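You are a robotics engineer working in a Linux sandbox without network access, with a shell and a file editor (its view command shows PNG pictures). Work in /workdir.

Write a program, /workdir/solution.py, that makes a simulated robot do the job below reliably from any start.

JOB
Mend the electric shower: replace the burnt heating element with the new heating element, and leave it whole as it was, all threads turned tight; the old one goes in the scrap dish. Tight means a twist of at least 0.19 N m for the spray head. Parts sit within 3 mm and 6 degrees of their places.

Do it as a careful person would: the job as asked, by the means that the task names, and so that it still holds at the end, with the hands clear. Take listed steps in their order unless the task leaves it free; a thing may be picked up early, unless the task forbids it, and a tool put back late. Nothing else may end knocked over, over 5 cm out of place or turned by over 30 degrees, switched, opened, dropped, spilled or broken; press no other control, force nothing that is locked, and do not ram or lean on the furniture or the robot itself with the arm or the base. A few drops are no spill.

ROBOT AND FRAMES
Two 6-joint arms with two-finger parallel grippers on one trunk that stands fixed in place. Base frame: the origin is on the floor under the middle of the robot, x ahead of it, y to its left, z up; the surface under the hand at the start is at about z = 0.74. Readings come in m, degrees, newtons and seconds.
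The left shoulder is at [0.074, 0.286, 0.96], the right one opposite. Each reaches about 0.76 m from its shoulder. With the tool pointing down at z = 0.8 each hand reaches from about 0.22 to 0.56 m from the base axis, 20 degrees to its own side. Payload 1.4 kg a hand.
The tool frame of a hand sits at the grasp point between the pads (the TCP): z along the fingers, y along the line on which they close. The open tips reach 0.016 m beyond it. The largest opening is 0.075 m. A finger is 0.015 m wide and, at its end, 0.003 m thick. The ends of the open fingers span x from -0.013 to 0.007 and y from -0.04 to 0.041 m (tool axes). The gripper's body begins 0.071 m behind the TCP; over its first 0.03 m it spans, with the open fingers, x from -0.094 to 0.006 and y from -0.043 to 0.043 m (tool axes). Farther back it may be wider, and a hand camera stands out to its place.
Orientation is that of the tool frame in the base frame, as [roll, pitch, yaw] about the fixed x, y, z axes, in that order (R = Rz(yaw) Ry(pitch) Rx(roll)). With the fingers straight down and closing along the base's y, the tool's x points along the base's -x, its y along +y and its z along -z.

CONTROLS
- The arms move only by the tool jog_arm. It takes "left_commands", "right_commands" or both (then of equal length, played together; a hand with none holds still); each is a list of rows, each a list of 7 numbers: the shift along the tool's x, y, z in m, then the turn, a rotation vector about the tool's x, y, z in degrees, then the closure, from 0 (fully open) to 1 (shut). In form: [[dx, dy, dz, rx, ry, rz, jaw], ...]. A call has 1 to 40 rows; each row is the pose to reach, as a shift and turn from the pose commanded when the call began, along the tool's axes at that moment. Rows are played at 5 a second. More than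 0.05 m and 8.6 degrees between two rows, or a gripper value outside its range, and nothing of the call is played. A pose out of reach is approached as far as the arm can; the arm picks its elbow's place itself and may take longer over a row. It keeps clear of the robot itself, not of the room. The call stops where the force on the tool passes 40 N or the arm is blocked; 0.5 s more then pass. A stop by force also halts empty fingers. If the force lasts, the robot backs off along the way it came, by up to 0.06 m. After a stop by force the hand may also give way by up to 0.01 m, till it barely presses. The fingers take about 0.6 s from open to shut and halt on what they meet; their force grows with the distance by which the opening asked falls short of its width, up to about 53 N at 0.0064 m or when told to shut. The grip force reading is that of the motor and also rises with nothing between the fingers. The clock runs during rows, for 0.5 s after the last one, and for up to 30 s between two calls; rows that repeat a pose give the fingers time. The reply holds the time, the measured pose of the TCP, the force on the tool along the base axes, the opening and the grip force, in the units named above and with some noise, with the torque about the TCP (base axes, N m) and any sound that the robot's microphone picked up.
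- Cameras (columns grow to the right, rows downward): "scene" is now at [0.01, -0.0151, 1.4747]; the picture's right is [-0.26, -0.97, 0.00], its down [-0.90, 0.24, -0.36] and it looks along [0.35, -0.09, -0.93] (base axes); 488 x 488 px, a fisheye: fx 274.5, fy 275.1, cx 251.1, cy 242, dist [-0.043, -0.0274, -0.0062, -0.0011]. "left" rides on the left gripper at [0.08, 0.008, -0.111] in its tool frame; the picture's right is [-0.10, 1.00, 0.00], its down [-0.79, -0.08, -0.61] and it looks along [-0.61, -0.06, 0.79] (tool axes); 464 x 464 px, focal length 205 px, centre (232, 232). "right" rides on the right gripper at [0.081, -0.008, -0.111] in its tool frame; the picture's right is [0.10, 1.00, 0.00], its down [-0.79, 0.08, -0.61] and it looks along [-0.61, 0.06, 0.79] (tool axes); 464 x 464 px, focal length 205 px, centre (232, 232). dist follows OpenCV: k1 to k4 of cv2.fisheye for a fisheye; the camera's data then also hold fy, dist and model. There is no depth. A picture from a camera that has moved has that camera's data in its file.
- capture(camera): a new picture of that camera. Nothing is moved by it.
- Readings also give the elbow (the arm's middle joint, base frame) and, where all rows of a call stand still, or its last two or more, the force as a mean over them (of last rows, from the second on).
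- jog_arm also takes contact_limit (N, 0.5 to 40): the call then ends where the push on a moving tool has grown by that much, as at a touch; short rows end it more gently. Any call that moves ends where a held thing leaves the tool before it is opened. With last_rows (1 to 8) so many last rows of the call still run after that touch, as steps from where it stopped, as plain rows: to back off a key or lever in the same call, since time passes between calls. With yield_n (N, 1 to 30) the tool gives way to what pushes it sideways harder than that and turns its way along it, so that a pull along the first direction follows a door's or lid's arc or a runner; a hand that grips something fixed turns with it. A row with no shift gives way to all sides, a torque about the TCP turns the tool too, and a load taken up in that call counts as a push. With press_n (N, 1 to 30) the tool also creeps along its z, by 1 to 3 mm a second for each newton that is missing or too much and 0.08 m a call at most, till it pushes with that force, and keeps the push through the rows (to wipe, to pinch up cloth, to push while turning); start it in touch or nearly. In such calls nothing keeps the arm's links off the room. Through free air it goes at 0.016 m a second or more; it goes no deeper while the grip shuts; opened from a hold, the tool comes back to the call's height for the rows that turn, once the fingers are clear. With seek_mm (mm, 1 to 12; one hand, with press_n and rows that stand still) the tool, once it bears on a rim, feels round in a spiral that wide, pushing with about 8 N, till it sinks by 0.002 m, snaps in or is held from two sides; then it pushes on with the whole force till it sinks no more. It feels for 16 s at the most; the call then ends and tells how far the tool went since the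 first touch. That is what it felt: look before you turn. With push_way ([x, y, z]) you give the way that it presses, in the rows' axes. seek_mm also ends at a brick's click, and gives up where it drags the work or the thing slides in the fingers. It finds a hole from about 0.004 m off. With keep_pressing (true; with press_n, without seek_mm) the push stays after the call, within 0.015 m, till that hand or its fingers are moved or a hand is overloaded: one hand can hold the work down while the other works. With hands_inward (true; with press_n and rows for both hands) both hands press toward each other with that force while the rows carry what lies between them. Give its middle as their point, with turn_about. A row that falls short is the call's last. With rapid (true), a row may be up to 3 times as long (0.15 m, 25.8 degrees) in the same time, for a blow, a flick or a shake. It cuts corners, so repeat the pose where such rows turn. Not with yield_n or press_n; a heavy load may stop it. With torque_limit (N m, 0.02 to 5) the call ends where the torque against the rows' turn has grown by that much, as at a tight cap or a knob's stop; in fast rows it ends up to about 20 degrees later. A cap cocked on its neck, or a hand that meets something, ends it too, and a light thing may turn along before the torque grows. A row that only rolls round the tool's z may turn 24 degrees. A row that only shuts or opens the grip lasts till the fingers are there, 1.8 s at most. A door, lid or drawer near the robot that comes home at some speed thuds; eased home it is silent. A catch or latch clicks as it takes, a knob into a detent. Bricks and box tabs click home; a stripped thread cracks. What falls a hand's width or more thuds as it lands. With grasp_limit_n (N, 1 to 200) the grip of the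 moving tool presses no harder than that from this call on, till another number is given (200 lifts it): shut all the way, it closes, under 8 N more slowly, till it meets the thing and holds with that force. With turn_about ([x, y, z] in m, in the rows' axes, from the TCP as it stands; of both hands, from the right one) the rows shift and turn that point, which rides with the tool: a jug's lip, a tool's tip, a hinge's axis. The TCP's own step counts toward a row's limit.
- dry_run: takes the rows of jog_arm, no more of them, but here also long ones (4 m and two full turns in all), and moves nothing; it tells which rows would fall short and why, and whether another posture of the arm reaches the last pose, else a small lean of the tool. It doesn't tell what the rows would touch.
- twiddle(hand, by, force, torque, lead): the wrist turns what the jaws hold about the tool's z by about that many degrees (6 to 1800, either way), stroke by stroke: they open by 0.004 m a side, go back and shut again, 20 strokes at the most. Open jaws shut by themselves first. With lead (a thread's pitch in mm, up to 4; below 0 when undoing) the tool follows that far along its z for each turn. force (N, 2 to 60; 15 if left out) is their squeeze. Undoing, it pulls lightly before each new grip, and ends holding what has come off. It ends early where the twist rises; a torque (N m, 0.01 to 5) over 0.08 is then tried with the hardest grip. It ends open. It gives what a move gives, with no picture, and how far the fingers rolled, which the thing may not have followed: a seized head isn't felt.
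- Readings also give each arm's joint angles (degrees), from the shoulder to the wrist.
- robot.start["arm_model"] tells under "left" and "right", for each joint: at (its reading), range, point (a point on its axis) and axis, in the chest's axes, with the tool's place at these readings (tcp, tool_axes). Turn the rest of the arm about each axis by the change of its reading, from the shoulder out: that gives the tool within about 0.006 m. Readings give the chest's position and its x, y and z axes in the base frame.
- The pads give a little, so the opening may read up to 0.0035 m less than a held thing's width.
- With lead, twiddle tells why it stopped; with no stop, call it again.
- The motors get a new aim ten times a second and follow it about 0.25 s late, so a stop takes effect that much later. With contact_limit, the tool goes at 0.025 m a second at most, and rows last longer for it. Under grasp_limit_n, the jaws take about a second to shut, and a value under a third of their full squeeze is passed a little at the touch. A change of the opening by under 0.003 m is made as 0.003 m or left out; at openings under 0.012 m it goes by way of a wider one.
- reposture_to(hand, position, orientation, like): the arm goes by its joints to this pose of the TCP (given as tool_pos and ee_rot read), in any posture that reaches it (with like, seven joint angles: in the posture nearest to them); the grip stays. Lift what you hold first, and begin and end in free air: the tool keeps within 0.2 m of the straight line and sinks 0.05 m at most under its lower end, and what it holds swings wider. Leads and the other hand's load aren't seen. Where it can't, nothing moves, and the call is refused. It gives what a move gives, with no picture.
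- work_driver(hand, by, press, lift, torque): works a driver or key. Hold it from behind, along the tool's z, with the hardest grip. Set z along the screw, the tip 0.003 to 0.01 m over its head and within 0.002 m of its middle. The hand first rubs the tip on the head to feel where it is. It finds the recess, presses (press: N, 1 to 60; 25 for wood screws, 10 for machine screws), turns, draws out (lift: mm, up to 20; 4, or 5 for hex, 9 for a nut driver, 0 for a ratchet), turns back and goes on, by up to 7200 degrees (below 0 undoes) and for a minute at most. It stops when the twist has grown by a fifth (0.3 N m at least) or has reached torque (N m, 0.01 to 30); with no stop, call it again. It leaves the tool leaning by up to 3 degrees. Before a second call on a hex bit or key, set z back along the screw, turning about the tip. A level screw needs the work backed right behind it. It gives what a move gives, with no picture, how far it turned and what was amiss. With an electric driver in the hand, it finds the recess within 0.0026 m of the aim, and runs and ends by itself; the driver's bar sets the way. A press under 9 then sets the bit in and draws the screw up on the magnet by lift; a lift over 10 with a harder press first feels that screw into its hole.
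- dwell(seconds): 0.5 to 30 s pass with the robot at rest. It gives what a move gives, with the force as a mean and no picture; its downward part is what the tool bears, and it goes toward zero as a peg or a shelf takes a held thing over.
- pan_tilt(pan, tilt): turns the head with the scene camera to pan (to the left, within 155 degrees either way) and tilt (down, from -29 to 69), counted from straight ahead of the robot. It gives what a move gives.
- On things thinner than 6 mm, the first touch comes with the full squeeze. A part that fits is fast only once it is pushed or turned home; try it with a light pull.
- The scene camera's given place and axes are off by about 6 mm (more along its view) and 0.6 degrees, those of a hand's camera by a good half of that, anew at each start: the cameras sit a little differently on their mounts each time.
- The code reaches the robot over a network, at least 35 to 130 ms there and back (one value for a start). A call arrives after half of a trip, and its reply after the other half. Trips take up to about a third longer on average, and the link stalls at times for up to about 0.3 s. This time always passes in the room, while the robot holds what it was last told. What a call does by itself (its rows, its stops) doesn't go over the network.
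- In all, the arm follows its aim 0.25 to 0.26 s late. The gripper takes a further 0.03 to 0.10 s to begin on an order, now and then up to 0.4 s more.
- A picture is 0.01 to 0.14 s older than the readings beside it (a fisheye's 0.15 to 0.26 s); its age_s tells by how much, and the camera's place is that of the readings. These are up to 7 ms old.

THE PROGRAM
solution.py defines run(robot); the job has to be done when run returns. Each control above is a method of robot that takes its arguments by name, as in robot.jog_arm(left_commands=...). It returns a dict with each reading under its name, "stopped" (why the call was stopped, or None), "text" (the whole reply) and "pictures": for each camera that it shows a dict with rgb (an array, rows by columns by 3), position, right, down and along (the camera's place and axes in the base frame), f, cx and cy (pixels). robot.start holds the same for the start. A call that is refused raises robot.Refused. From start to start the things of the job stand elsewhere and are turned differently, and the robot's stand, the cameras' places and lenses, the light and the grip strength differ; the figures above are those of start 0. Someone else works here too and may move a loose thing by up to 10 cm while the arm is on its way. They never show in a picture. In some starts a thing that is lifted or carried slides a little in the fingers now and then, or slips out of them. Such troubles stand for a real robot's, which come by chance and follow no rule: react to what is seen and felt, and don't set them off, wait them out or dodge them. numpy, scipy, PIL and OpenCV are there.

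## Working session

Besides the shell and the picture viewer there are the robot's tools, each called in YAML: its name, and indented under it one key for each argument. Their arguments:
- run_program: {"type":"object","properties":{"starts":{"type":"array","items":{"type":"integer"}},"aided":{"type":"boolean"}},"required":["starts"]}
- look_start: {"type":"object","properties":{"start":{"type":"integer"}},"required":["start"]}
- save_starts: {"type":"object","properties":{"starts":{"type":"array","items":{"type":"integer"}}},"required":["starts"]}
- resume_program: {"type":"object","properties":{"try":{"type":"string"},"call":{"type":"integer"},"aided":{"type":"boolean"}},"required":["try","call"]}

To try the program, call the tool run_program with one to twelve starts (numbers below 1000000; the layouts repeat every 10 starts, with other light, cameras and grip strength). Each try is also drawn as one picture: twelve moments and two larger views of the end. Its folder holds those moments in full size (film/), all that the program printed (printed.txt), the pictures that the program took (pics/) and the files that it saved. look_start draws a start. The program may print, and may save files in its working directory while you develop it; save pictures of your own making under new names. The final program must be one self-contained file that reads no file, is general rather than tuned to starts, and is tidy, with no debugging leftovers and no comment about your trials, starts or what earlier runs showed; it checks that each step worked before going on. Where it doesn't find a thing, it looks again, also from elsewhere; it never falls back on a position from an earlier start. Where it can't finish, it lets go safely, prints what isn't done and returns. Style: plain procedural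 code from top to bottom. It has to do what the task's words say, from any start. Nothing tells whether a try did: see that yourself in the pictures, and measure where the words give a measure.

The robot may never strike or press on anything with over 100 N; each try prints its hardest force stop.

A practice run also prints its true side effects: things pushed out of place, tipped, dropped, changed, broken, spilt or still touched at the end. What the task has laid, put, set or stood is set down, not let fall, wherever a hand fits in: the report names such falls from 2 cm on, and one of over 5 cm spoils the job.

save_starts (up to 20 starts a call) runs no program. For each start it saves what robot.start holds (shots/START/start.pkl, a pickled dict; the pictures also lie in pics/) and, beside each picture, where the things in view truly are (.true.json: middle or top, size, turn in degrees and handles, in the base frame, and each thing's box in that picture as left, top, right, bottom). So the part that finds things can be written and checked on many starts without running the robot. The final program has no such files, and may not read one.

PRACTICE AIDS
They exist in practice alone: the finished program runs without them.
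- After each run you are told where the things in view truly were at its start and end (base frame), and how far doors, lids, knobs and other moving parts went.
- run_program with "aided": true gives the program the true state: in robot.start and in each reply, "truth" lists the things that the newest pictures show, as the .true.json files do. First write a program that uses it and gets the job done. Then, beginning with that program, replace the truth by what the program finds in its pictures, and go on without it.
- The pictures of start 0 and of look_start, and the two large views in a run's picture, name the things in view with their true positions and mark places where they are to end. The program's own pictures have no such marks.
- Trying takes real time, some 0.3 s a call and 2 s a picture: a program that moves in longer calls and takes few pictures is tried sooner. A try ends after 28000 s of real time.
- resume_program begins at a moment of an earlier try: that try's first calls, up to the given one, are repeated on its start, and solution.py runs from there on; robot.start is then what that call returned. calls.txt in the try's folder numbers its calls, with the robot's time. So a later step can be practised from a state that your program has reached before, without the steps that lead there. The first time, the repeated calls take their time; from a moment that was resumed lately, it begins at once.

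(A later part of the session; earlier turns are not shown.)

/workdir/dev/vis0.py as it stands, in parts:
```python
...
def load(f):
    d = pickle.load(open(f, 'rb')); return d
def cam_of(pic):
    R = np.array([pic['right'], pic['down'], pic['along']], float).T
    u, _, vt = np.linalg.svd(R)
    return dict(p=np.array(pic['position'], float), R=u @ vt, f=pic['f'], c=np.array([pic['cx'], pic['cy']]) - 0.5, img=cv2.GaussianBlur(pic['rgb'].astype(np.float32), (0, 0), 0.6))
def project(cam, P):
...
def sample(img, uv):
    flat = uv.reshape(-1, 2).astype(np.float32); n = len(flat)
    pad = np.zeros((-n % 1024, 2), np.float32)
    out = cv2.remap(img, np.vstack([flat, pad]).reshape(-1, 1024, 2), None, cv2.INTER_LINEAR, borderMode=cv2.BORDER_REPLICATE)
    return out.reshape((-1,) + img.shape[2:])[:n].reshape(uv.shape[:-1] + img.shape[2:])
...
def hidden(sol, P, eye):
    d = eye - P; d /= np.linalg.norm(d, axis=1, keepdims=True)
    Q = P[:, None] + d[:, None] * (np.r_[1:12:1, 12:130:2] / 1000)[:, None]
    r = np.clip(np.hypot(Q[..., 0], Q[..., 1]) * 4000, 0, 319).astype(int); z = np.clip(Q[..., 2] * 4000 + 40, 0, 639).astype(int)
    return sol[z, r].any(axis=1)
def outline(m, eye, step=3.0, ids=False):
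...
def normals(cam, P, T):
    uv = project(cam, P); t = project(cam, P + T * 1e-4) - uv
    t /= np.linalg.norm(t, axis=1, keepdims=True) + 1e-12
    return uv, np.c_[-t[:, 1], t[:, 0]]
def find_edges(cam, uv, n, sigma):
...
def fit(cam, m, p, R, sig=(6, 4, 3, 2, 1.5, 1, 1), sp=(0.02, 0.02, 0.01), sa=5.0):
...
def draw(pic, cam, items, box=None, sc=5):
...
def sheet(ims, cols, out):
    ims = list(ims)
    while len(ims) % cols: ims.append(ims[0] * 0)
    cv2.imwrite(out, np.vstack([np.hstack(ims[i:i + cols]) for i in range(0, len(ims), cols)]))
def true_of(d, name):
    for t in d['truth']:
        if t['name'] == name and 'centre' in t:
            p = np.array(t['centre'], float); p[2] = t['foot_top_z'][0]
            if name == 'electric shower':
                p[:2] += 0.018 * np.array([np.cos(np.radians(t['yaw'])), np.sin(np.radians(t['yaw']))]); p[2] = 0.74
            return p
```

View /workdir/tmp/m.png

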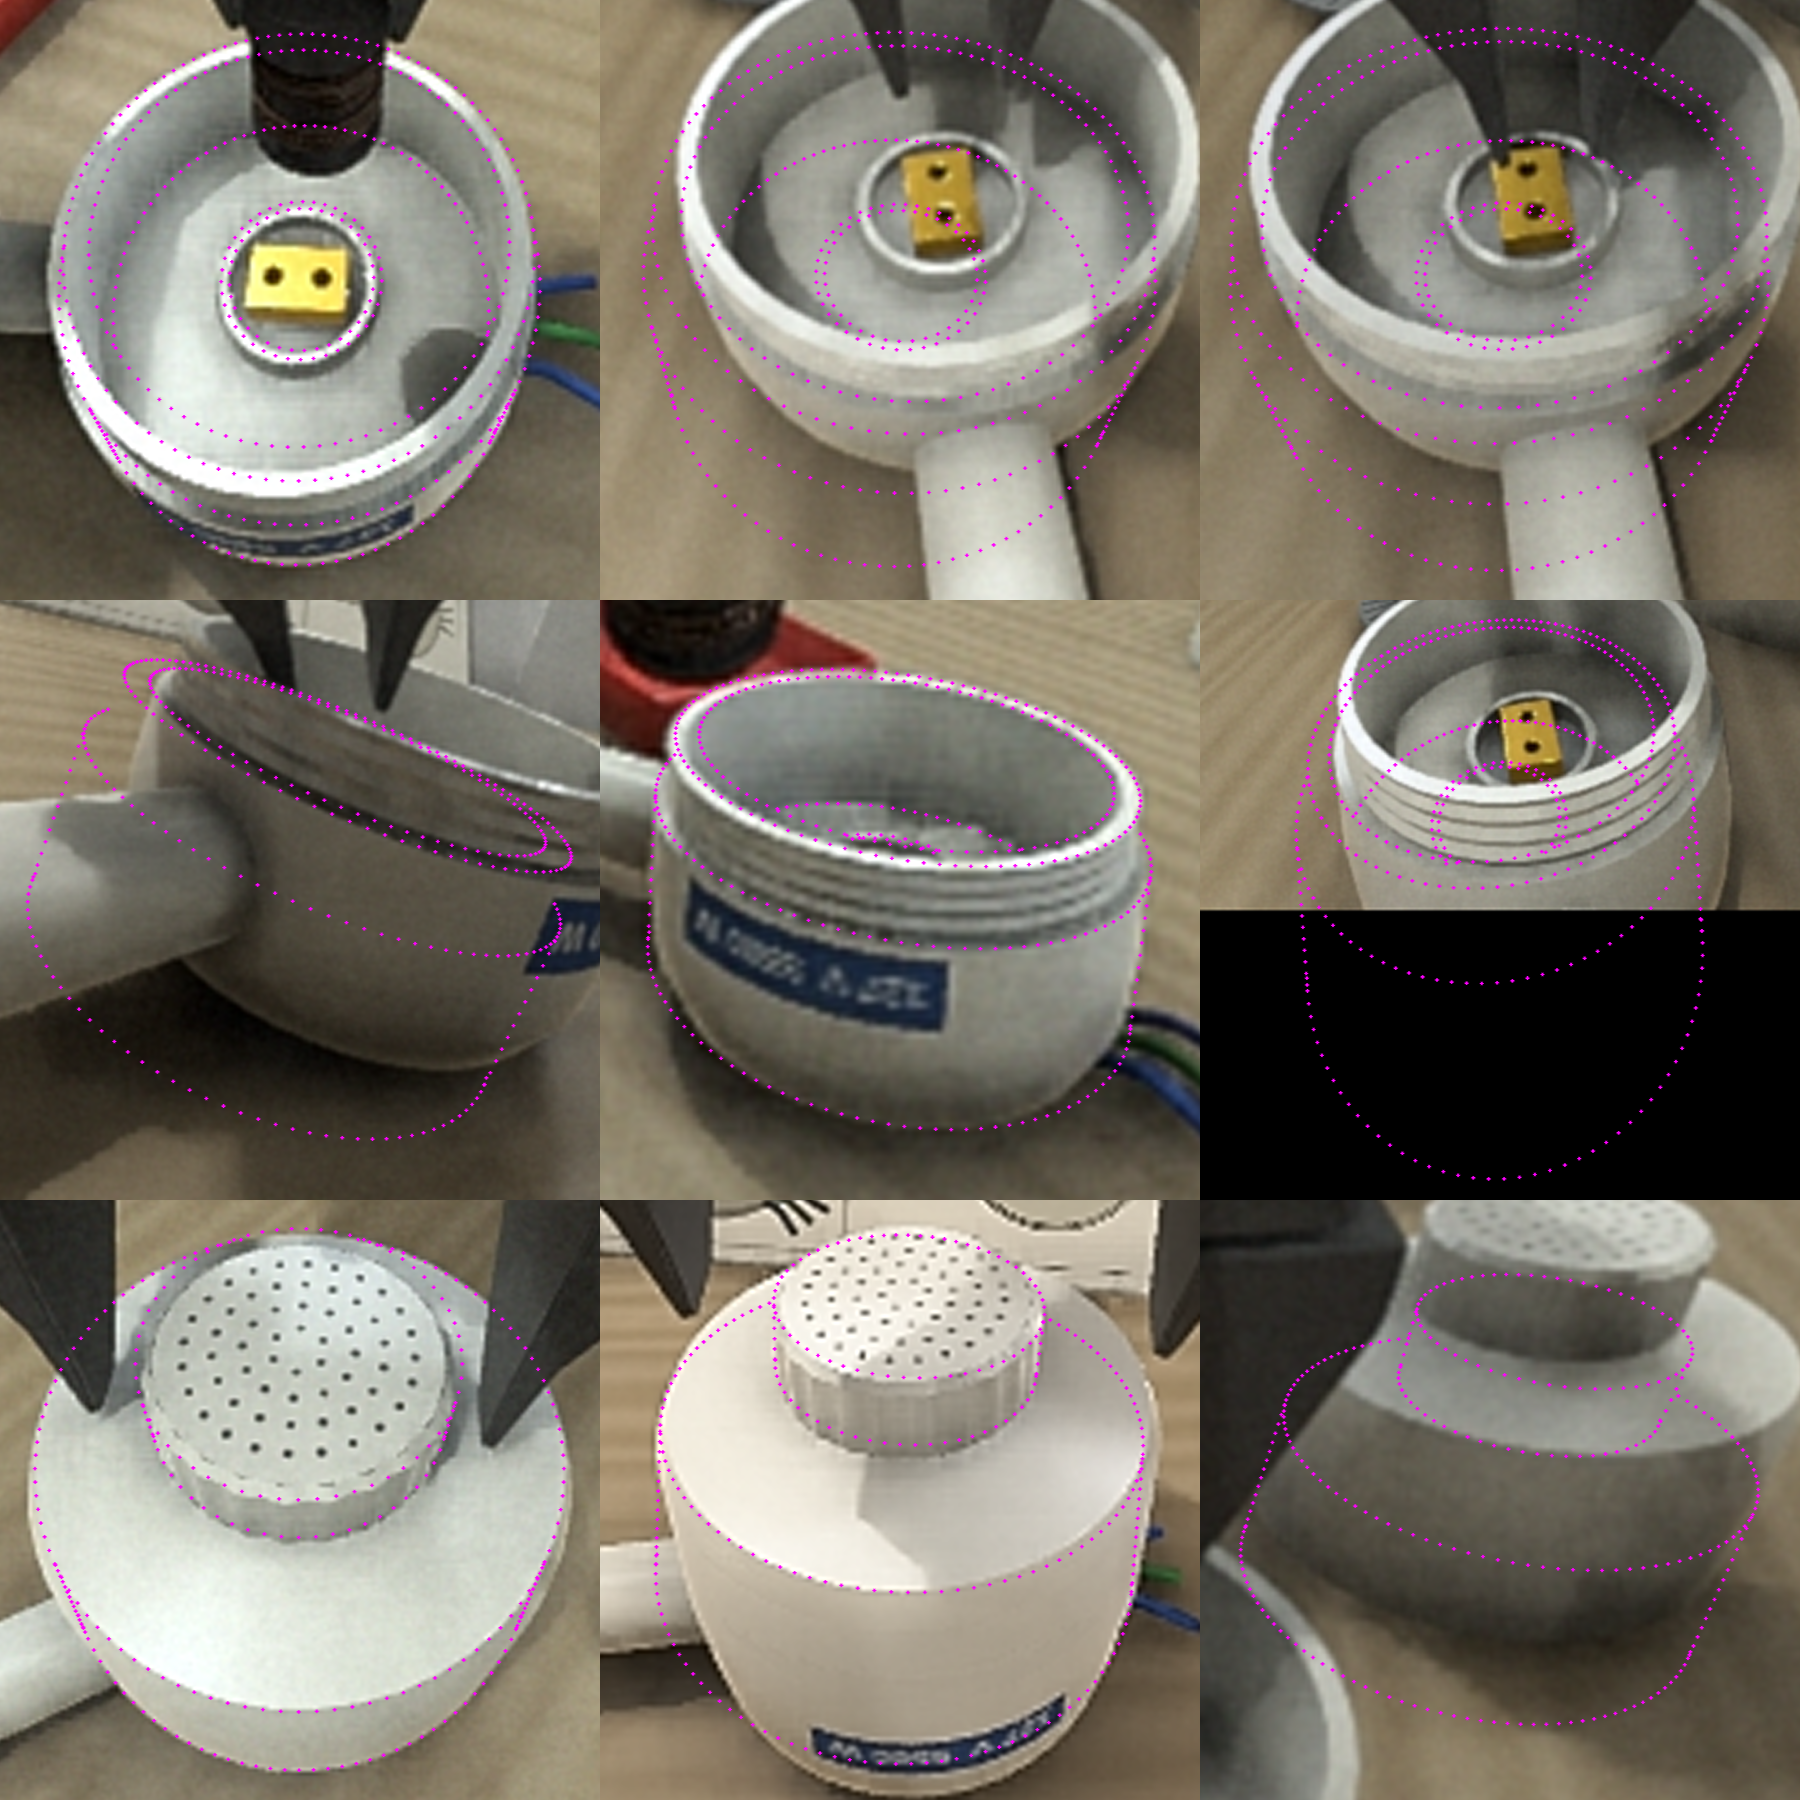

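```bash
cd /workdir/dev; cat >> vis0.py <<'E'
def edge_maps(cam):
    if 'E' not in cam:
        im = cv2.GaussianBlur(cam['img'], (0, 0), 0.6)
        gx, gy = cv2.Sobel(im, cv2.CV_32F, 1, 0) / 8, cv2.Sobel(im, cv2.CV_32F, 0, 1) / 8
        norm = cv2.blur(im.mean(axis=2), (7, 7)) + 40
        G = []
        for a in np.arange(12) * np.pi / 12:
            d = gx * np.float32(np.cos(a)) + gy * np.float32(np.sin(a)); lum = d.mean(axis=2)
            G.append((lum ** 2 + 4 * ((d - lum[..., None]) ** 2).mean(axis=2)) / norm ** 2)
        E = []
        for k in range(12):
            e = np.maximum(G[k] - 3 * G[(k + 6) % 12], 0) / (G[k] + 0.035 ** 2)
            E.append(np.pad(cv2.GaussianBlur(cv2.dilate(e, np.ones((3, 3))), (0, 0), 1.0), 100))
        cam['E'] = E
    return cam['E']
def search(cam, m, p, R, w=35, scales=(0.92, 1.0, 1.08), top=3, **kw):
    E = edge_maps(cam); found = []
    for s in scales:
        ps = cam['p'] + (p - cam['p']) * s
        P, T = outline(m, R.T @ (cam['p'] - ps)); uv, n = normals(cam, P @ R.T + ps, T @ R.T)
        k = np.round(np.arctan2(n[:, 1], n[:, 0]) * 12 / np.pi).astype(int) % 12
        acc = np.zeros((2 * w + 1, 2 * w + 1), np.float32)
        for (u, v), kk in zip(np.round(uv).astype(int) + 100, k):
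            if w <= u < 664 - w and w <= v < 664 - w: acc += E[kk][v - w:v + w + 1, u - w:u + w + 1]
        acc /= len(uv)
        vs, us = np.nonzero(acc == cv2.dilate(acc, np.ones((7, 7))))
        X = (ps - cam['p']) @ cam['R']
        for i in np.argsort(-acc[vs, us])[:top]:
            found.append((acc[vs[i], us[i]], ps + cam['R'] @ np.array([us[i] - w, vs[i] - w, 0]) * X[2] / cam['f']))
    found.sort(key=lambda c: -c[0])
    return max((fit(cam, m, c[1], R, sig=(3, 3, 2, 2, 1.5, 1, 1), **kw) for c in found[:top + 1]), key=lambda r: r[2])
def refine_shape(make, v0, views, sv=2.0, rounds=(2, 1.5, 1.5, 1, 1, 0.8, 0.8)):
    """views: list of [cam, p, R]"""
    v = np.array(v0, float); nv = len(v); sv = np.ones(nv) * sv
    for s in rounds:
        m = make(v); m['n'] = [int(2 * np.pi * r / 3) + 1 for r, z in m['circles']]; m['ns'] = [int(np.hypot(a[0] - b[0], a[1] - b[1]) / 3) + 1 for a, b in m['sides']]
        N = nv + 6 * len(views); H = np.zeros((N, N)); g = np.zeros(N); stat = {}
        H[:nv, :nv] += np.diag(1 / sv ** 2); g[:nv] += (np.array(v0) - v) / sv ** 2
        for j, (cam, p, R) in enumerate(views):
            eye = R.T @ (cam['p'] - p); P, T, I = outline(m, eye, ids=True); ok = ~hidden(m['solid'], P, eye) & (I >= 0)
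            Pw = P @ R.T + p; uv, n = normals(cam, Pw, T @ R.T); off, w = find_edges(cam, uv, n, s)
            w = w * ok * ((uv > 3) & (uv < 460)).all(axis=1)
            if 'mask' in cam: w = w * (sample(cam['mask'], uv) < 0.5)
            X = (Pw - cam['p']) @ cam['R']; G = (np.c_[n, -(n * X[:, :2]).sum(axis=1) / X[:, 2]] * cam['f'] / X[:, 2:]) @ cam['R'].T
            J = np.zeros((len(P), N)); J[:, nv + 6 * j:nv + 6 * j + 6] = np.c_[G, np.cross(Pw - p, G)]
            for k in range(nv):
                vv = v.copy(); vv[k] += 0.01; mm = make(vv); mm['n'] = m['n']; mm['ns'] = m['ns']
                J[:, k] = (((outline(mm, eye, ids=True)[0] - P) @ R.T) * G).sum(axis=1) / 0.01
            ww = w / (1 + (off / (0.6 * s)) ** 2) / (0.7 * s) ** 2
            H += J.T * ww @ J; g += J.T @ (ww * off)
            H[nv + 6 * j:nv + 6 * j + 6, nv + 6 * j:nv + 6 * j + 6] += np.diag([1e3] * 3 + [100] * 3)
            for i in set(I): stat.setdefault(int(i), []).append(w[(I == i) & ok].mean() if ((I == i) & ok).any() else np.nan)
        x = np.linalg.solve(H, g); v += x[:nv]
        for j, vw in enumerate(views):
            d = x[nv + 6 * j:nv + 6 * j + 6]; vw[1] = vw[1] + d[:3]; vw[2] = Rot.from_rotvec(d[3:]).as_matrix() @ vw[2]
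    print('shape', v.round(2), '\n  sd', np.sqrt(np.diag(np.linalg.inv(H)))[:nv].round(2), '\n  support', {k: round(float(np.nanmean(x)), 2) for k, x in stat.items() if not np.isnan(x).all()})
    return v
def study(make, v0, name, files, sv=2.0, out='../tmp/m.png', cols=4, **kw):
    views, ds = [], []
    for f in files:
        d = load(f'../runs/{f}.pkl'); cam = cam_of(d['pic']); p0 = true_of(d, name)
        if p0 is None: print('no', f); continue
        p, R, q = search(cam, make(v0), p0, np.eye(3), **kw); views.append([cam, p, R]); ds.append((f, d, p0))
    v = refine_shape(make, v0, views, sv); ims = []
    for (f, d, p0), (cam, p, R) in zip(ds, views):
        p, R, q = fit(cam, make(v), p, R, sig=(1, 1))
        print(f, ((p - p0) * 1000).round(1), np.degrees(Rot.from_matrix(R).as_rotvec()).round(1), round(q, 2)); ims.append(cv2.resize(draw(d['pic'], cam, [(make(v), p, R)]), (450, 450), interpolation=cv2.INTER_AREA))
    sheet(ims, cols, out); return v
E
cat > m2.py <<'E'
from vis0 import *
def body(v):
    ro, ri, zs, rb, zb, zf, r1, r2, zr, rf = v
    return dict(circles=[(ro, 60), (ri, 60), (56, zs), (rb, zb), (rf, zf), (r1, zr), (r2, zr), (r2, zf)], sides=[((rb, zb), (56, zs)), ((ro, zs), (ro, 60))],
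                solid=solid([[(0, 0), (48, 0), (rb, zb), (56, zs), (ro, zs), (ro, 60), (ri, 60), (rf, zf), (0, zf)], [(r1, zf), (r1, zr), (r2, zr), (r2, zf)]]))
study(body, [52.5, 47, 46, 55, 10, 25, 17.5, 20, 29, 47], 'electric shower', ['011_start5/b3', '011_start5/b0', '011_start5/b1', '008_start5/b0'] + ['012_start5/' + x for x in 's0 s1 s3 s4 g0 g2 p0 q1'.split()], sv=[2, 2, 2, 2, 4, 2, 2, 2, 2, 2])
E
time python3 m2.py
```

```text
shape [53.01 49.21 45.09 53.84  9.73 25.62 17.11 19.28 30.14 48.81] 
  sd [0.04 0.04 0.08 0.07 0.17 0.13 0.06 0.05 0.09 0.1 ] 
  support {0: 0.7, 1: 0.62, 2: 0.54, 3: 0.42, 4: 0.48, 5: 0.58, 6: 0.56, 7: 0.52, 100: 0.54, 101: 0.64}
011_start5/b3 [-1.8 -2.5  1. ] [-3.1 -1.7 -0.1] 0.75
011_start5/b0 [-3.1 -0.4 -2.4] [ 0.  -0.2 -0. ] 0.78
011_start5/b1 [-2.9  0.5 -2.4] [-0.2  0.3 -0. ] 0.68
008_start5/b0 [-3.5  1.5 -3.6] [ 0.2  4.9 -0.1] 0.51
012_start5/s0 [ -6.2 -13.7  12.3] [ 2.4 -0.7  0. ] 0.54
012_start5/s1 [ -1.5 -13.3  12.5] [ 2.1 -0.7  0. ] 0.49
012_start5/s3 [ -1.6 -14.5  15.1] [-1.2  1.1 -0. ] 0.46
012_start5/s4 [  5.7 -28.4  15.7] [-2.9 -0.4 -0. ] 0.53
012_start5/g0 [ 1.   1.8 -3.4] [-0.3 -0.5 -0. ] 0.8
012_start5/g2 [ 4.3  1.7 -1.8] [ 0.2 -0.9 -0. ] 0.72
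012_start5/p0 [ -7.7 -22.4  10.6] [-3.1  0.9  0. ] 0.5
012_start5/q1 [-9.3 -2.1 -4.7] [-0.3  0.1 -0. ] 0.76
real	0m4.890s
user	0m5.526s
sys	0m0.421s
```

View /workdir/tmp/m.png

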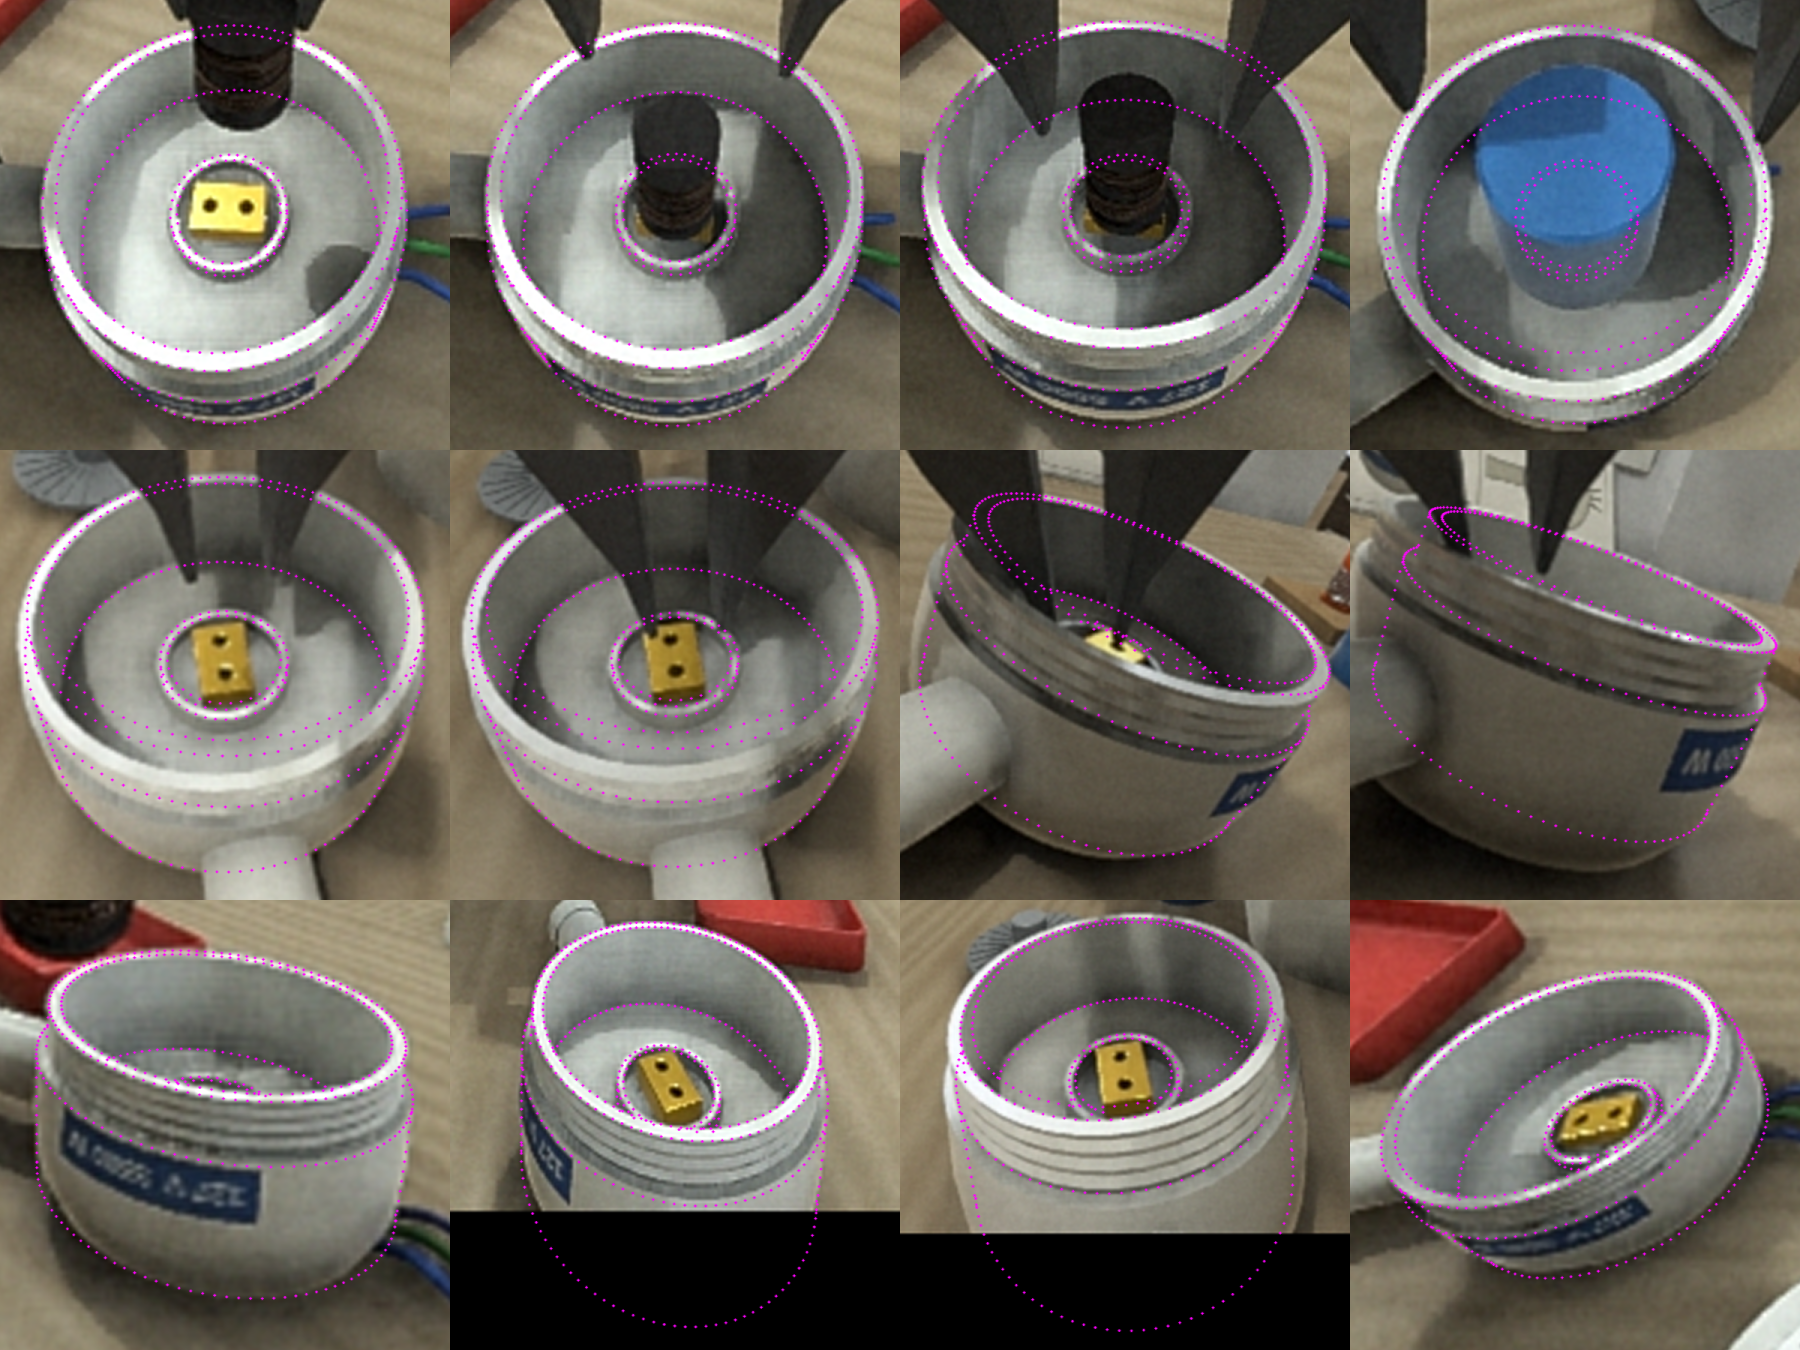

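```bash
cd /workdir/dev; cat > vis1.py <<'E'
import numpy as np, cv2, pickle
from scipy.spatial.transform import Rotation as Rot
np.set_printoptions(precision=4, suppress=True, linewidth=200)
# colours: (brightness, red-blue, green-magenta) as logs against the table
TABLE, TOP, WALL, DIM = (0, 0, 0), (0.45, -0.4, 0), (0.1, -0.4, 0), (-0.1, -0.4, 0)
GREY, SLATE, BLUE, NAVY = (-0.1, -0.55, 0), (-0.5, -0.55, 0), (-0.3, -1.5, 0), (-0.7, -1.4, 0)
ORANGE, RUST, COIL, BLACK, BRASS = (-0.1, 1.0, -0.3), (-0.45, 1.1, -0.3), (-0.2, -0.2, 0), (-1.2, -0.3, 0), (-0.1, 0.9, 0.3)
MIX = np.array([[1 / 3, 1 / 3, 1 / 3], [1, 0, -1], [-0.5, 1, -0.5]], np.float32)
def load(f): return pickle.load(open(f, 'rb'))
def cam_of(pic):
    u, _, vt = np.linalg.svd(np.array([pic['right'], pic['down'], pic['along']], float).T)
    return dict(p=np.array(pic['position'], float), R=u @ vt, f=pic['f'], c=np.array([pic['cx'], pic['cy']]) - 0.5, img=cv2.GaussianBlur(pic['rgb'].astype(np.float32), (0, 0), 0.6) + 12)
def project(cam, P):
    X = (P - cam['p']) @ cam['R']
    return X[..., :2] / np.maximum(X[..., 2:], 1e-3) * cam['f'] + cam['c']
def rays(cam, uv):
    d = np.concatenate([(uv - cam['c']) / cam['f'], np.ones(uv.shape[:-1] + (1,))], -1) @ cam['R'].T
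    return d / np.linalg.norm(d, axis=-1, keepdims=True)
def sample(img, uv):
    flat = uv.reshape(-1, 2).astype(np.float32); n = len(flat)
    out = cv2.remap(img, np.vstack([flat, np.zeros((-n % 1024, 2), np.float32)]).reshape(-1, 1024, 2), None, cv2.INTER_LINEAR, borderMode=cv2.BORDER_REPLICATE)
    return out.reshape((-1,) + img.shape[2:])[:n].reshape(uv.shape[:-1] + img.shape[2:])
def lathe(start, *steps, at=(0, 0, 0), axes=np.eye(3)):
    pts = np.array([start] + [s[:2] for s in steps], float) / 1000
    pts[:, 1] += 1e-6 * np.arange(len(pts))
    return dict(pts=pts, colours=np.array([s[2] for s in steps], float), at=np.array(at) / 1000, axes=axes)
def cast(shape, eye, d):
    depth, colour, face = np.full(len(d), np.inf), np.zeros((len(d), 3)), np.full(len(d), -1)
    for j, s in enumerate(shape):
        o, v = (eye - s['at']) @ s['axes'], d @ s['axes']
        (r0, z0), (r1, z1) = s['pts'][:-1].T[:, :, None], s['pts'][1:].T[:, :, None]
        slope = (r1 - r0) / (z1 - z0); t0 = -(v @ o); o = o + t0[:, None] * v
        a, b = r0 + slope * (o[:, 2] - z0), slope * v[:, 2]
        A, B, C = v[:, 0] ** 2 + v[:, 1] ** 2 - b ** 2, o[:, 0] * v[:, 0] + o[:, 1] * v[:, 1] - a * b, o[:, 0] ** 2 + o[:, 1] ** 2 - a ** 2
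        with np.errstate(invalid='ignore', divide='ignore'):
            root = np.sqrt(B * B - A * C)
            for t in ((-B - root) / A, (-B + root) / A):
                z = o[:, 2] + t * v[:, 2]
                t = np.where(((z - z0) * (z - z1) <= 0) & (t + t0 > 0), t + t0, np.inf)
                k = t.argmin(axis=0); t = t.min(axis=0); near = t < depth
                depth[near], colour[near], face[near] = t[near], s['colours'][k[near]], 100 * j + k[near]
    return depth, colour, face
def contour(shape, eye, step=0.003, counts=None):
    P, T, I = [], [], []
    for j, s in enumerate(shape):
        e = (eye - s['at']) @ s['axes']; Ps, Ts = [], []
        pts = s['pts']; ref = pts if counts is None else counts[j]['pts']
        for k, (r, z) in enumerate(pts):
            if ref[k][0] > 0:
                a = np.linspace(0, 2 * np.pi, int(2 * np.pi * np.sqrt(ref[k][0] * 0.05) / step) + 1, endpoint=False)
                Ps.append(np.c_[r * np.cos(a), r * np.sin(a), z + 0 * a]); Ts.append(np.c_[-np.sin(a), np.cos(a), 0 * a]); I += [100 * j + k] * len(a)
        for k, ((r0, z0), (r1, z1)) in enumerate(zip(pts, pts[1:])):
            if abs(ref[k + 1][1] - ref[k][1]) < 1e-3: continue
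            c = (r0 + (r1 - r0) / (z1 - z0) * (e[2] - z0)) / np.hypot(e[0], e[1])
            n = int(np.hypot(*(ref[k + 1] - ref[k])) / (0.7 * step)) + 1
            u = (np.arange(n) + 0.5) / n; r = r0 + u * (r1 - r0)
            for a in np.arctan2(e[1], e[0]) + np.arccos(np.clip(c, -1, 1)) * np.array([1, -1]):
                Ps.append(np.c_[r * np.cos(a), r * np.sin(a), z0 + u * (z1 - z0)]); Ts.append(np.tile([(r1 - r0) * np.cos(a), (r1 - r0) * np.sin(a), z1 - z0], (n, 1))); I += [100 * j + 50 + k if abs(c) < 0.99 else -1] * n
        P.append(np.vstack(Ps) @ s['axes'].T + s['at']); T.append(np.vstack(Ts) @ s['axes'].T)
    return np.vstack(P), np.vstack(T), np.array(I)
def normals(cam, P, T):
    uv = project(cam, P); t = project(cam, P + T / np.linalg.norm(T, axis=1, keepdims=True) * 1e-4) - uv
    t /= np.linalg.norm(t, axis=1, keepdims=True) + 1e-12
    return uv, np.c_[-t[:, 1], t[:, 0]]
def edges_of(cam, shape, p, R, full=False):
    eye = (cam['p'] - p) @ R
    P, T, I = contour(shape, eye); Pw = P @ R.T + p
    uv, n = normals(cam, Pw, T @ R.T)
    (da, ca, fa), (db, cb, fb) = [cast(shape, eye, rays(cam, uv + k * n) @ R) for k in (-0.7, 0.7)]
    near = cast(shape, eye, (P - eye) / np.linalg.norm(P - eye, axis=1, keepdims=True) * (1 - 1e-9))[0]
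    step = cb - ca; size = np.linalg.norm(step, axis=1)
    ok = (size > 0.1) & (near > np.linalg.norm(P - eye, axis=1) - 0.002) & (I >= 0) & ((uv > 3) & (uv < 460)).all(axis=1)
    if 'mask' in cam: ok &= sample(cam['mask'], uv) < 0.5
    step = step / np.maximum(size, 1e-6)[:, None]
    if full: return P, Pw, uv, n, step, ok, I
    return Pw[ok], uv[ok], n[ok], step[ok]
def find_edges(cam, uv, n, step, sigma):
    s = np.arange(-np.ceil(2.2 * sigma) - 1.5, np.ceil(2.2 * sigma) + 1.6, 0.5)
    t = np.c_[n[:, 1], -n[:, 0]][:, None]
    line = uv[:, None] + s[:, None] * n[:, None]
    v = sample(cam['img'], np.stack([line - t, line, line + t])).mean(axis=0)
    d = ((v[:, 2:] - v[:, :-2]) / v.mean(axis=1, keepdims=True)) @ MIX.T; s = s[1:-1]
    g = (d * step[:, None]).sum(axis=2)
    a, b, c = g[:, :-2], g[:, 1:-1], g[:, 2:]
    at = s[1:-1] + np.clip(0.25 * (a - c) / np.minimum(a - 2 * b + c, -1e-9), -0.5, 0.5)
    w = np.where((b > a) & (b >= c) & (b > 0), b ** 2 / (b ** 2 + 0.04 ** 2), 0) * np.exp(-0.5 * (at / sigma) ** 2)
    k = w.argmax(axis=1); i = np.arange(len(uv))
    return at[i, k], w[i, k]
def slopes(cam, Pw, n):
    X = (Pw - cam['p']) @ cam['R']
    return (np.c_[n, -(n * X[:, :2]).sum(axis=1) / X[:, 2]] * cam['f'] / X[:, 2:]) @ cam['R'].T
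def fit(cam, shape, p, R, sig=(4, 3, 3, 2, 2, 1.5, 1, 1), sp=(0.02, 0.02, 0.015), sa=5.0):
    p0, R0 = p.copy(), R.copy(); q = 0
    prior = np.r_[1 / np.array(sp), np.ones(3) / np.radians(sa)] ** 2
    for s in sig:
        Pw, uv, n, step = edges_of(cam, shape, p, R)
        if len(uv) < 15: return p, R, 0.0
        off, w = find_edges(cam, uv, n, step, s)
        G = slopes(cam, Pw, n); J = np.c_[G, np.cross(Pw - p, G)]
        e = np.r_[p0 - p, Rot.from_matrix(R0 @ R.T).as_rotvec()]
        x = np.zeros(6)
        for _ in range(4):
            ww = w / (1 + ((off - J @ x) / (0.6 * s)) ** 2) / s ** 2
            x = np.linalg.solve(J.T * ww @ J + np.diag(prior), J.T @ (ww * off) + prior * e)
        p = p + x[:3]; R = Rot.from_rotvec(x[3:]).as_matrix() @ R
    return p, R, w.mean()
def gradients(cam):
    if 'G' not in cam:
        im = cv2.pyrDown(np.log(cam['img']) @ MIX.T)
        G = np.concatenate([cv2.Sobel(im, cv2.CV_32F, 1, 0), cv2.Sobel(im, cv2.CV_32F, 0, 1)], axis=2) / 8
        G /= np.sqrt((G ** 2).sum(axis=2, keepdims=True) + 0.05 ** 2)
        if 'mask' in cam: G *= 1 - cam['mask'][::2, ::2, None]
        cam['G'] = np.pad(G, ((60, 60), (60, 60), (0, 0)))
    return cam['G']
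def search(cam, shape, p, R, w=20, scales=(0.84, 0.92, 1.0, 1.08, 1.16), top=3, **kw):
    G = gradients(cam); found = []
    bare = {k: v for k, v in cam.items() if k != 'mask'}
    for s in scales:
        ps = cam['p'] + (p - cam['p']) * s
        Pw, uv, n, step = edges_of(bare, shape, ps, R)
        acc = np.zeros((2 * w + 1, 2 * w + 1), np.float32)
        for (u, v), e in zip(np.round(uv / 2).astype(int) + 60, np.c_[step * n[:, :1], step * n[:, 1:]].astype(np.float32)):
            acc += G[v - w:v + w + 1, u - w:u + w + 1] @ e
        acc /= len(uv) + 20
        vs, us = np.nonzero(acc == cv2.dilate(acc, np.ones((5, 5))))
        X = (ps - cam['p']) @ cam['R']
        for i in np.argsort(-acc[vs, us])[:top]:
            found.append((acc[vs[i], us[i]], ps + cam['R'] @ np.array([us[i] - w, vs[i] - w, 0]) * 2 * X[2] / cam['f']))
    found.sort(key=lambda c: -c[0])
    return max((fit(cam, shape, c[1], R, **kw) for c in found[:top]), key=lambda r: r[2])
def draw(pic, cam, items, size=450):
    uv = np.vstack([edges_of(cam, m, p, R)[1] for m, p, R in items])
    if len(uv) < 2: uv = np.array([[0., 0], [464, 464]])
    c = (uv.min(0) + uv.max(0)) / 2; h = (uv.max(0) - uv.min(0)).max() / 2 + 8
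    sc = size / 2 / h; box = c - h
    im = cv2.warpAffine(np.ascontiguousarray(pic['rgb'][:, :, ::-1]), np.array([[sc, 0, -box[0] * sc], [0, sc, -box[1] * sc]]), (size, size), flags=cv2.INTER_CUBIC)
    for u in (uv - box[:2]) * sc: cv2.circle(im, tuple(int(round(x * 8)) for x in u), 8, (255, 0, 255), -1, cv2.LINE_AA, 3)
    return np.ascontiguousarray(im[::-1, ::-1])
def sheet(ims, cols, out):
    ims = list(ims)
    while len(ims) % cols: ims.append(ims[0] * 0)
    cv2.imwrite(out, np.vstack([np.hstack(ims[i:i + cols]) for i in range(0, len(ims), cols)]))
def true_of(d, name):
    for t in d['truth']:
        if t['name'] == name and 'centre' in t:
            p = np.array(t['centre'], float); p[2] = t['foot_top_z'][0]
            if name == 'electric shower':
                p[:2] += 0.018 * np.array([np.cos(np.radians(t['yaw'])), np.sin(np.radians(t['yaw']))]); p[2] = 0.74
            return p, Rot.from_euler('z', t['yaw'] + 180, degrees=True).as_matrix()
    return None, None
def refine_shape(make, v0, views, sv=2.0, rounds=(3, 2, 2, 1.5, 1.5, 1, 1, 0.8, 0.8)):
    v = np.array(v0, float); nv = len(v); sv = np.ones(nv) * sv
    for s in rounds:
        m = make(v); N = nv + 6 * len(views); H = np.zeros((N, N)); g = np.zeros(N); stat = {}
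        H[:nv, :nv] += np.diag(1 / sv ** 2); g[:nv] += (np.array(v0) - v) / sv ** 2
        for j, (cam, p, R) in enumerate(views):
            eye = R.T @ (cam['p'] - p); P, Pw, uv, n, step, ok, I = edges_of(cam, m, p, R, True)
            off, w = find_edges(cam, uv, n, step, s); w = w * ok; G = slopes(cam, Pw, n)
            J = np.zeros((len(P), N)); J[:, nv + 6 * j:nv + 6 * j + 6] = np.c_[G, np.cross(Pw - p, G)]
            for k in range(nv):
                vv = v.copy(); vv[k] += 0.01
                J[:, k] = (((contour(make(vv), eye, counts=m)[0] - P) @ R.T) * G).sum(axis=1) / 0.01
            ww = w / (1 + (off / (0.6 * s)) ** 2) / (0.7 * s) ** 2
            H += J.T * ww @ J; g += J.T @ (ww * off)
            H[nv + 6 * j:nv + 6 * j + 6, nv + 6 * j:nv + 6 * j + 6] += np.diag([1e3] * 3 + [100] * 3)
            for i in set(I[ok]): stat.setdefault(int(i), []).extend(w[(I == i) & ok])
        x = np.linalg.solve(H, g); v += x[:nv]
        for j, vw in enumerate(views):
            d = x[nv + 6 * j:nv + 6 * j + 6]; vw[1] = vw[1] + d[:3]; vw[2] = Rot.from_rotvec(d[3:]).as_matrix() @ vw[2]
    print('shape', v.round(2), '\n  sd', np.sqrt(np.diag(np.linalg.inv(H)))[:nv].round(2), '\n  support', {k: (round(float(np.mean(x)), 2), len(x) // len(views)) for k, x in sorted(stat.items())})
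    return v
def study(make, v0, name, files, sv=2.0, out='../tmp/m.png', cols=4, **kw):
    views, ds = [], []
    for f in files:
        d = load(f'../runs/{f}.pkl'); cam = cam_of(d['pic']); p0, R0 = true_of(d, name)
        if p0 is None: print('no', f); continue
        p, R, q = search(cam, make(v0), p0, R0, **kw); views.append([cam, p, R]); ds.append((f, d, p0, R0))
    v = refine_shape(make, v0, views, sv); ims = []; cols_seen = {}
    for (f, d, p0, R0), (cam, p, R) in zip(ds, views):
        p, R, q = search(cam, make(v), p0, R0, **kw)
        print(f, ((p - p0) * 1000).round(1), np.degrees(Rot.from_matrix(R @ R0.T).as_rotvec()).round(1), round(q, 2)); ims.append(draw(d['pic'], cam, [(make(v), p, R)]))
        uv = np.stack(np.meshgrid(np.arange(0, 464, 2.), np.arange(0, 464, 2.)), -1).reshape(-1, 2)
        _, _, face = cast(make(v), (cam['p'] - p) @ R, rays(cam, uv) @ R); c = np.log(sample(cam['img'], uv)) @ MIX.T
        tab = np.median(c[(uv[:, 1] < 150) & (face < 0)], axis=0)
        for k in set(face):
            if k >= 0 and (face == k).sum() > 8: cols_seen.setdefault(int(k), []).append(np.median(c[face == k], axis=0) - tab)
    print({k: np.median(x, axis=0).round(2).tolist() for k, x in sorted(cols_seen.items())})
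    sheet(ims, cols, out); return v
E
cat > m2.py <<'E'
from vis1 import *
ALONG_X = np.array([[0, 0, 1.], [1, 0, 0], [0, 1, 0]])
def body(v):
    ro, ri, zs, rb, zb, zf, r1, r2, zr, zp, rp, x1, x2, rc = v
    return [lathe((46, 0), (rb, zb, DIM), (56, zs, WALL), (ro, zs, TOP), (ro, 60, WALL), (ri, 60, TOP), (ri, zf, DIM), (r2, zf, WALL), (r2, zr, DIM), (r1, zr, TOP), (r1, zf, DIM), (0, zf, DIM)),
            lathe((rp, 54), (rp, x1, WALL), (rc, x1, WALL), (rc, x2, WALL), (0, x2, DIM), at=(0, 0, zp), axes=ALONG_X)]
if __name__ == '__main__': study(body, [53, 49.2, 45, 54, 10, 25.6, 17.1, 19.3, 30, 30, 13.5, 103, 115, 15], 'electric shower', ['011_start5/b3', '011_start5/b0', '011_start5/b1', '008_start5/b0'] + ['012_start5/' + x for x in 's0 s1 s3 s4 g0 g2 p0 q1'.split()], sv=3)
E
time python3 m2.py
```

```text
shape [ 53.31  49.48  44.02  53.63  13.36  24.8   17.08  19.53  31.1   27.61  13.03 102.55 114.62  14.35] 
  sd [0.04 0.03 0.08 0.07 0.22 0.08 0.03 0.03 0.05 0.2  0.04 0.1  0.1  0.06] 
  support {0: (0.06, 8), 1: (0.59, 25), 2: (0.48, 52), 3: (0.26, 40), 4: (0.75, 104), 5: (0.77, 103), 6: (0.35, 47), 7: (0.31, 16), 8: (0.65, 49), 9: (0.77, 48), 10: (0.62, 2), 50: (0.41, 4), 51: (0.42, 29), 53: (0.3, 9), 55: (0.87, 1), 57: (0.65, 6), 59: (0.84, 1), 102: (0.42, 9), 103: (0.29, 28), 150: (0.63, 32), 152: (0.44, 9)}
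011_start5/b3 [-2.6 -3.1  1. ] [-3.6 -0.6  1.4] 0.7
011_start5/b0 [-3.6 -0.4 -2.8] [0.  0.5 1.1] 0.64
011_start5/b1 [-2.6  1.  -3.1] [0.1 0.5 1.2] 0.59
008_start5/b0 [-4.3  2.7 -1.1] [0.5 0.6 1.9] 0.47
012_start5/s0 [ -7.1 -14.8  12.2] [-3.5  0.7  1.7] 0.7
012_start5/s1 [ -2.2 -14.3  12.3] [-3.3  0.4  2. ] 0.64
012_start5/s3 [ -2.7 -12.2  15. ] [-3.5  0.3  0.1] 0.46
012_start5/s4 [ 11.6 -15.4  14.1] [-1.8 -1.  -1.7] 0.22
012_start5/g0 [ 1.5  2.1 -3.7] [-0.5 -0.4  1.1] 0.66
012_start5/g2 [ 4.5  2.7 -2.5] [ 0.2 -1.   0.3] 0.8
012_start5/p0 [-10.9 -11.5  16.9] [-3.3  0.9 -0. ] 0.73
012_start5/q1 [-9.2 -1.5 -5.3] [-0.2  0.4  1.9] 0.73
{0: [-0.6899999976158142, -0.009999999776482582, -0.0], 1: [-0.20000000298023224, -0.15000000596046448, -0.019999999552965164], 2: [0.05000000074505806, -0.20999999344348907, -0.019999999552965164], 3: [0.14000000059604645, -0.20000000298023224, -0.019999999552965164], 4: [0.4399999976158142, -0.25, -0.029999999329447746], 5: [-0.18000000715255737, -0.2199999988079071, -0.019999999552965164], 6: [-0.0, -0.23000000417232513, -0.019999999552965164], 7: [-0.07999999821186066, -0.23000000417232513, -0.019999999552965164], 8: [0.1599999964237213, -0.25, -0.029999999329447746], 9: [-0.33000001311302185, -0.15000000596046448, -0.0], 10: [-0.17000000178813934, 0.2800000011920929, 0.14000000059604645], 100: [0.05999999865889549, -0.20999999344348907, -0.019999999552965164], 101: [-0.8100000023841858, -0.1899999976158142, -0.019999999552965164], 102: [0.05000000074505806, -0.23000000417232513, -0.019999999552965164], 103: [0.3400000035762787, -0.2199999988079071, -0.019999999552965164]}
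real	0m8.290s
user	0m10.663s
sys	0m0.308s
```

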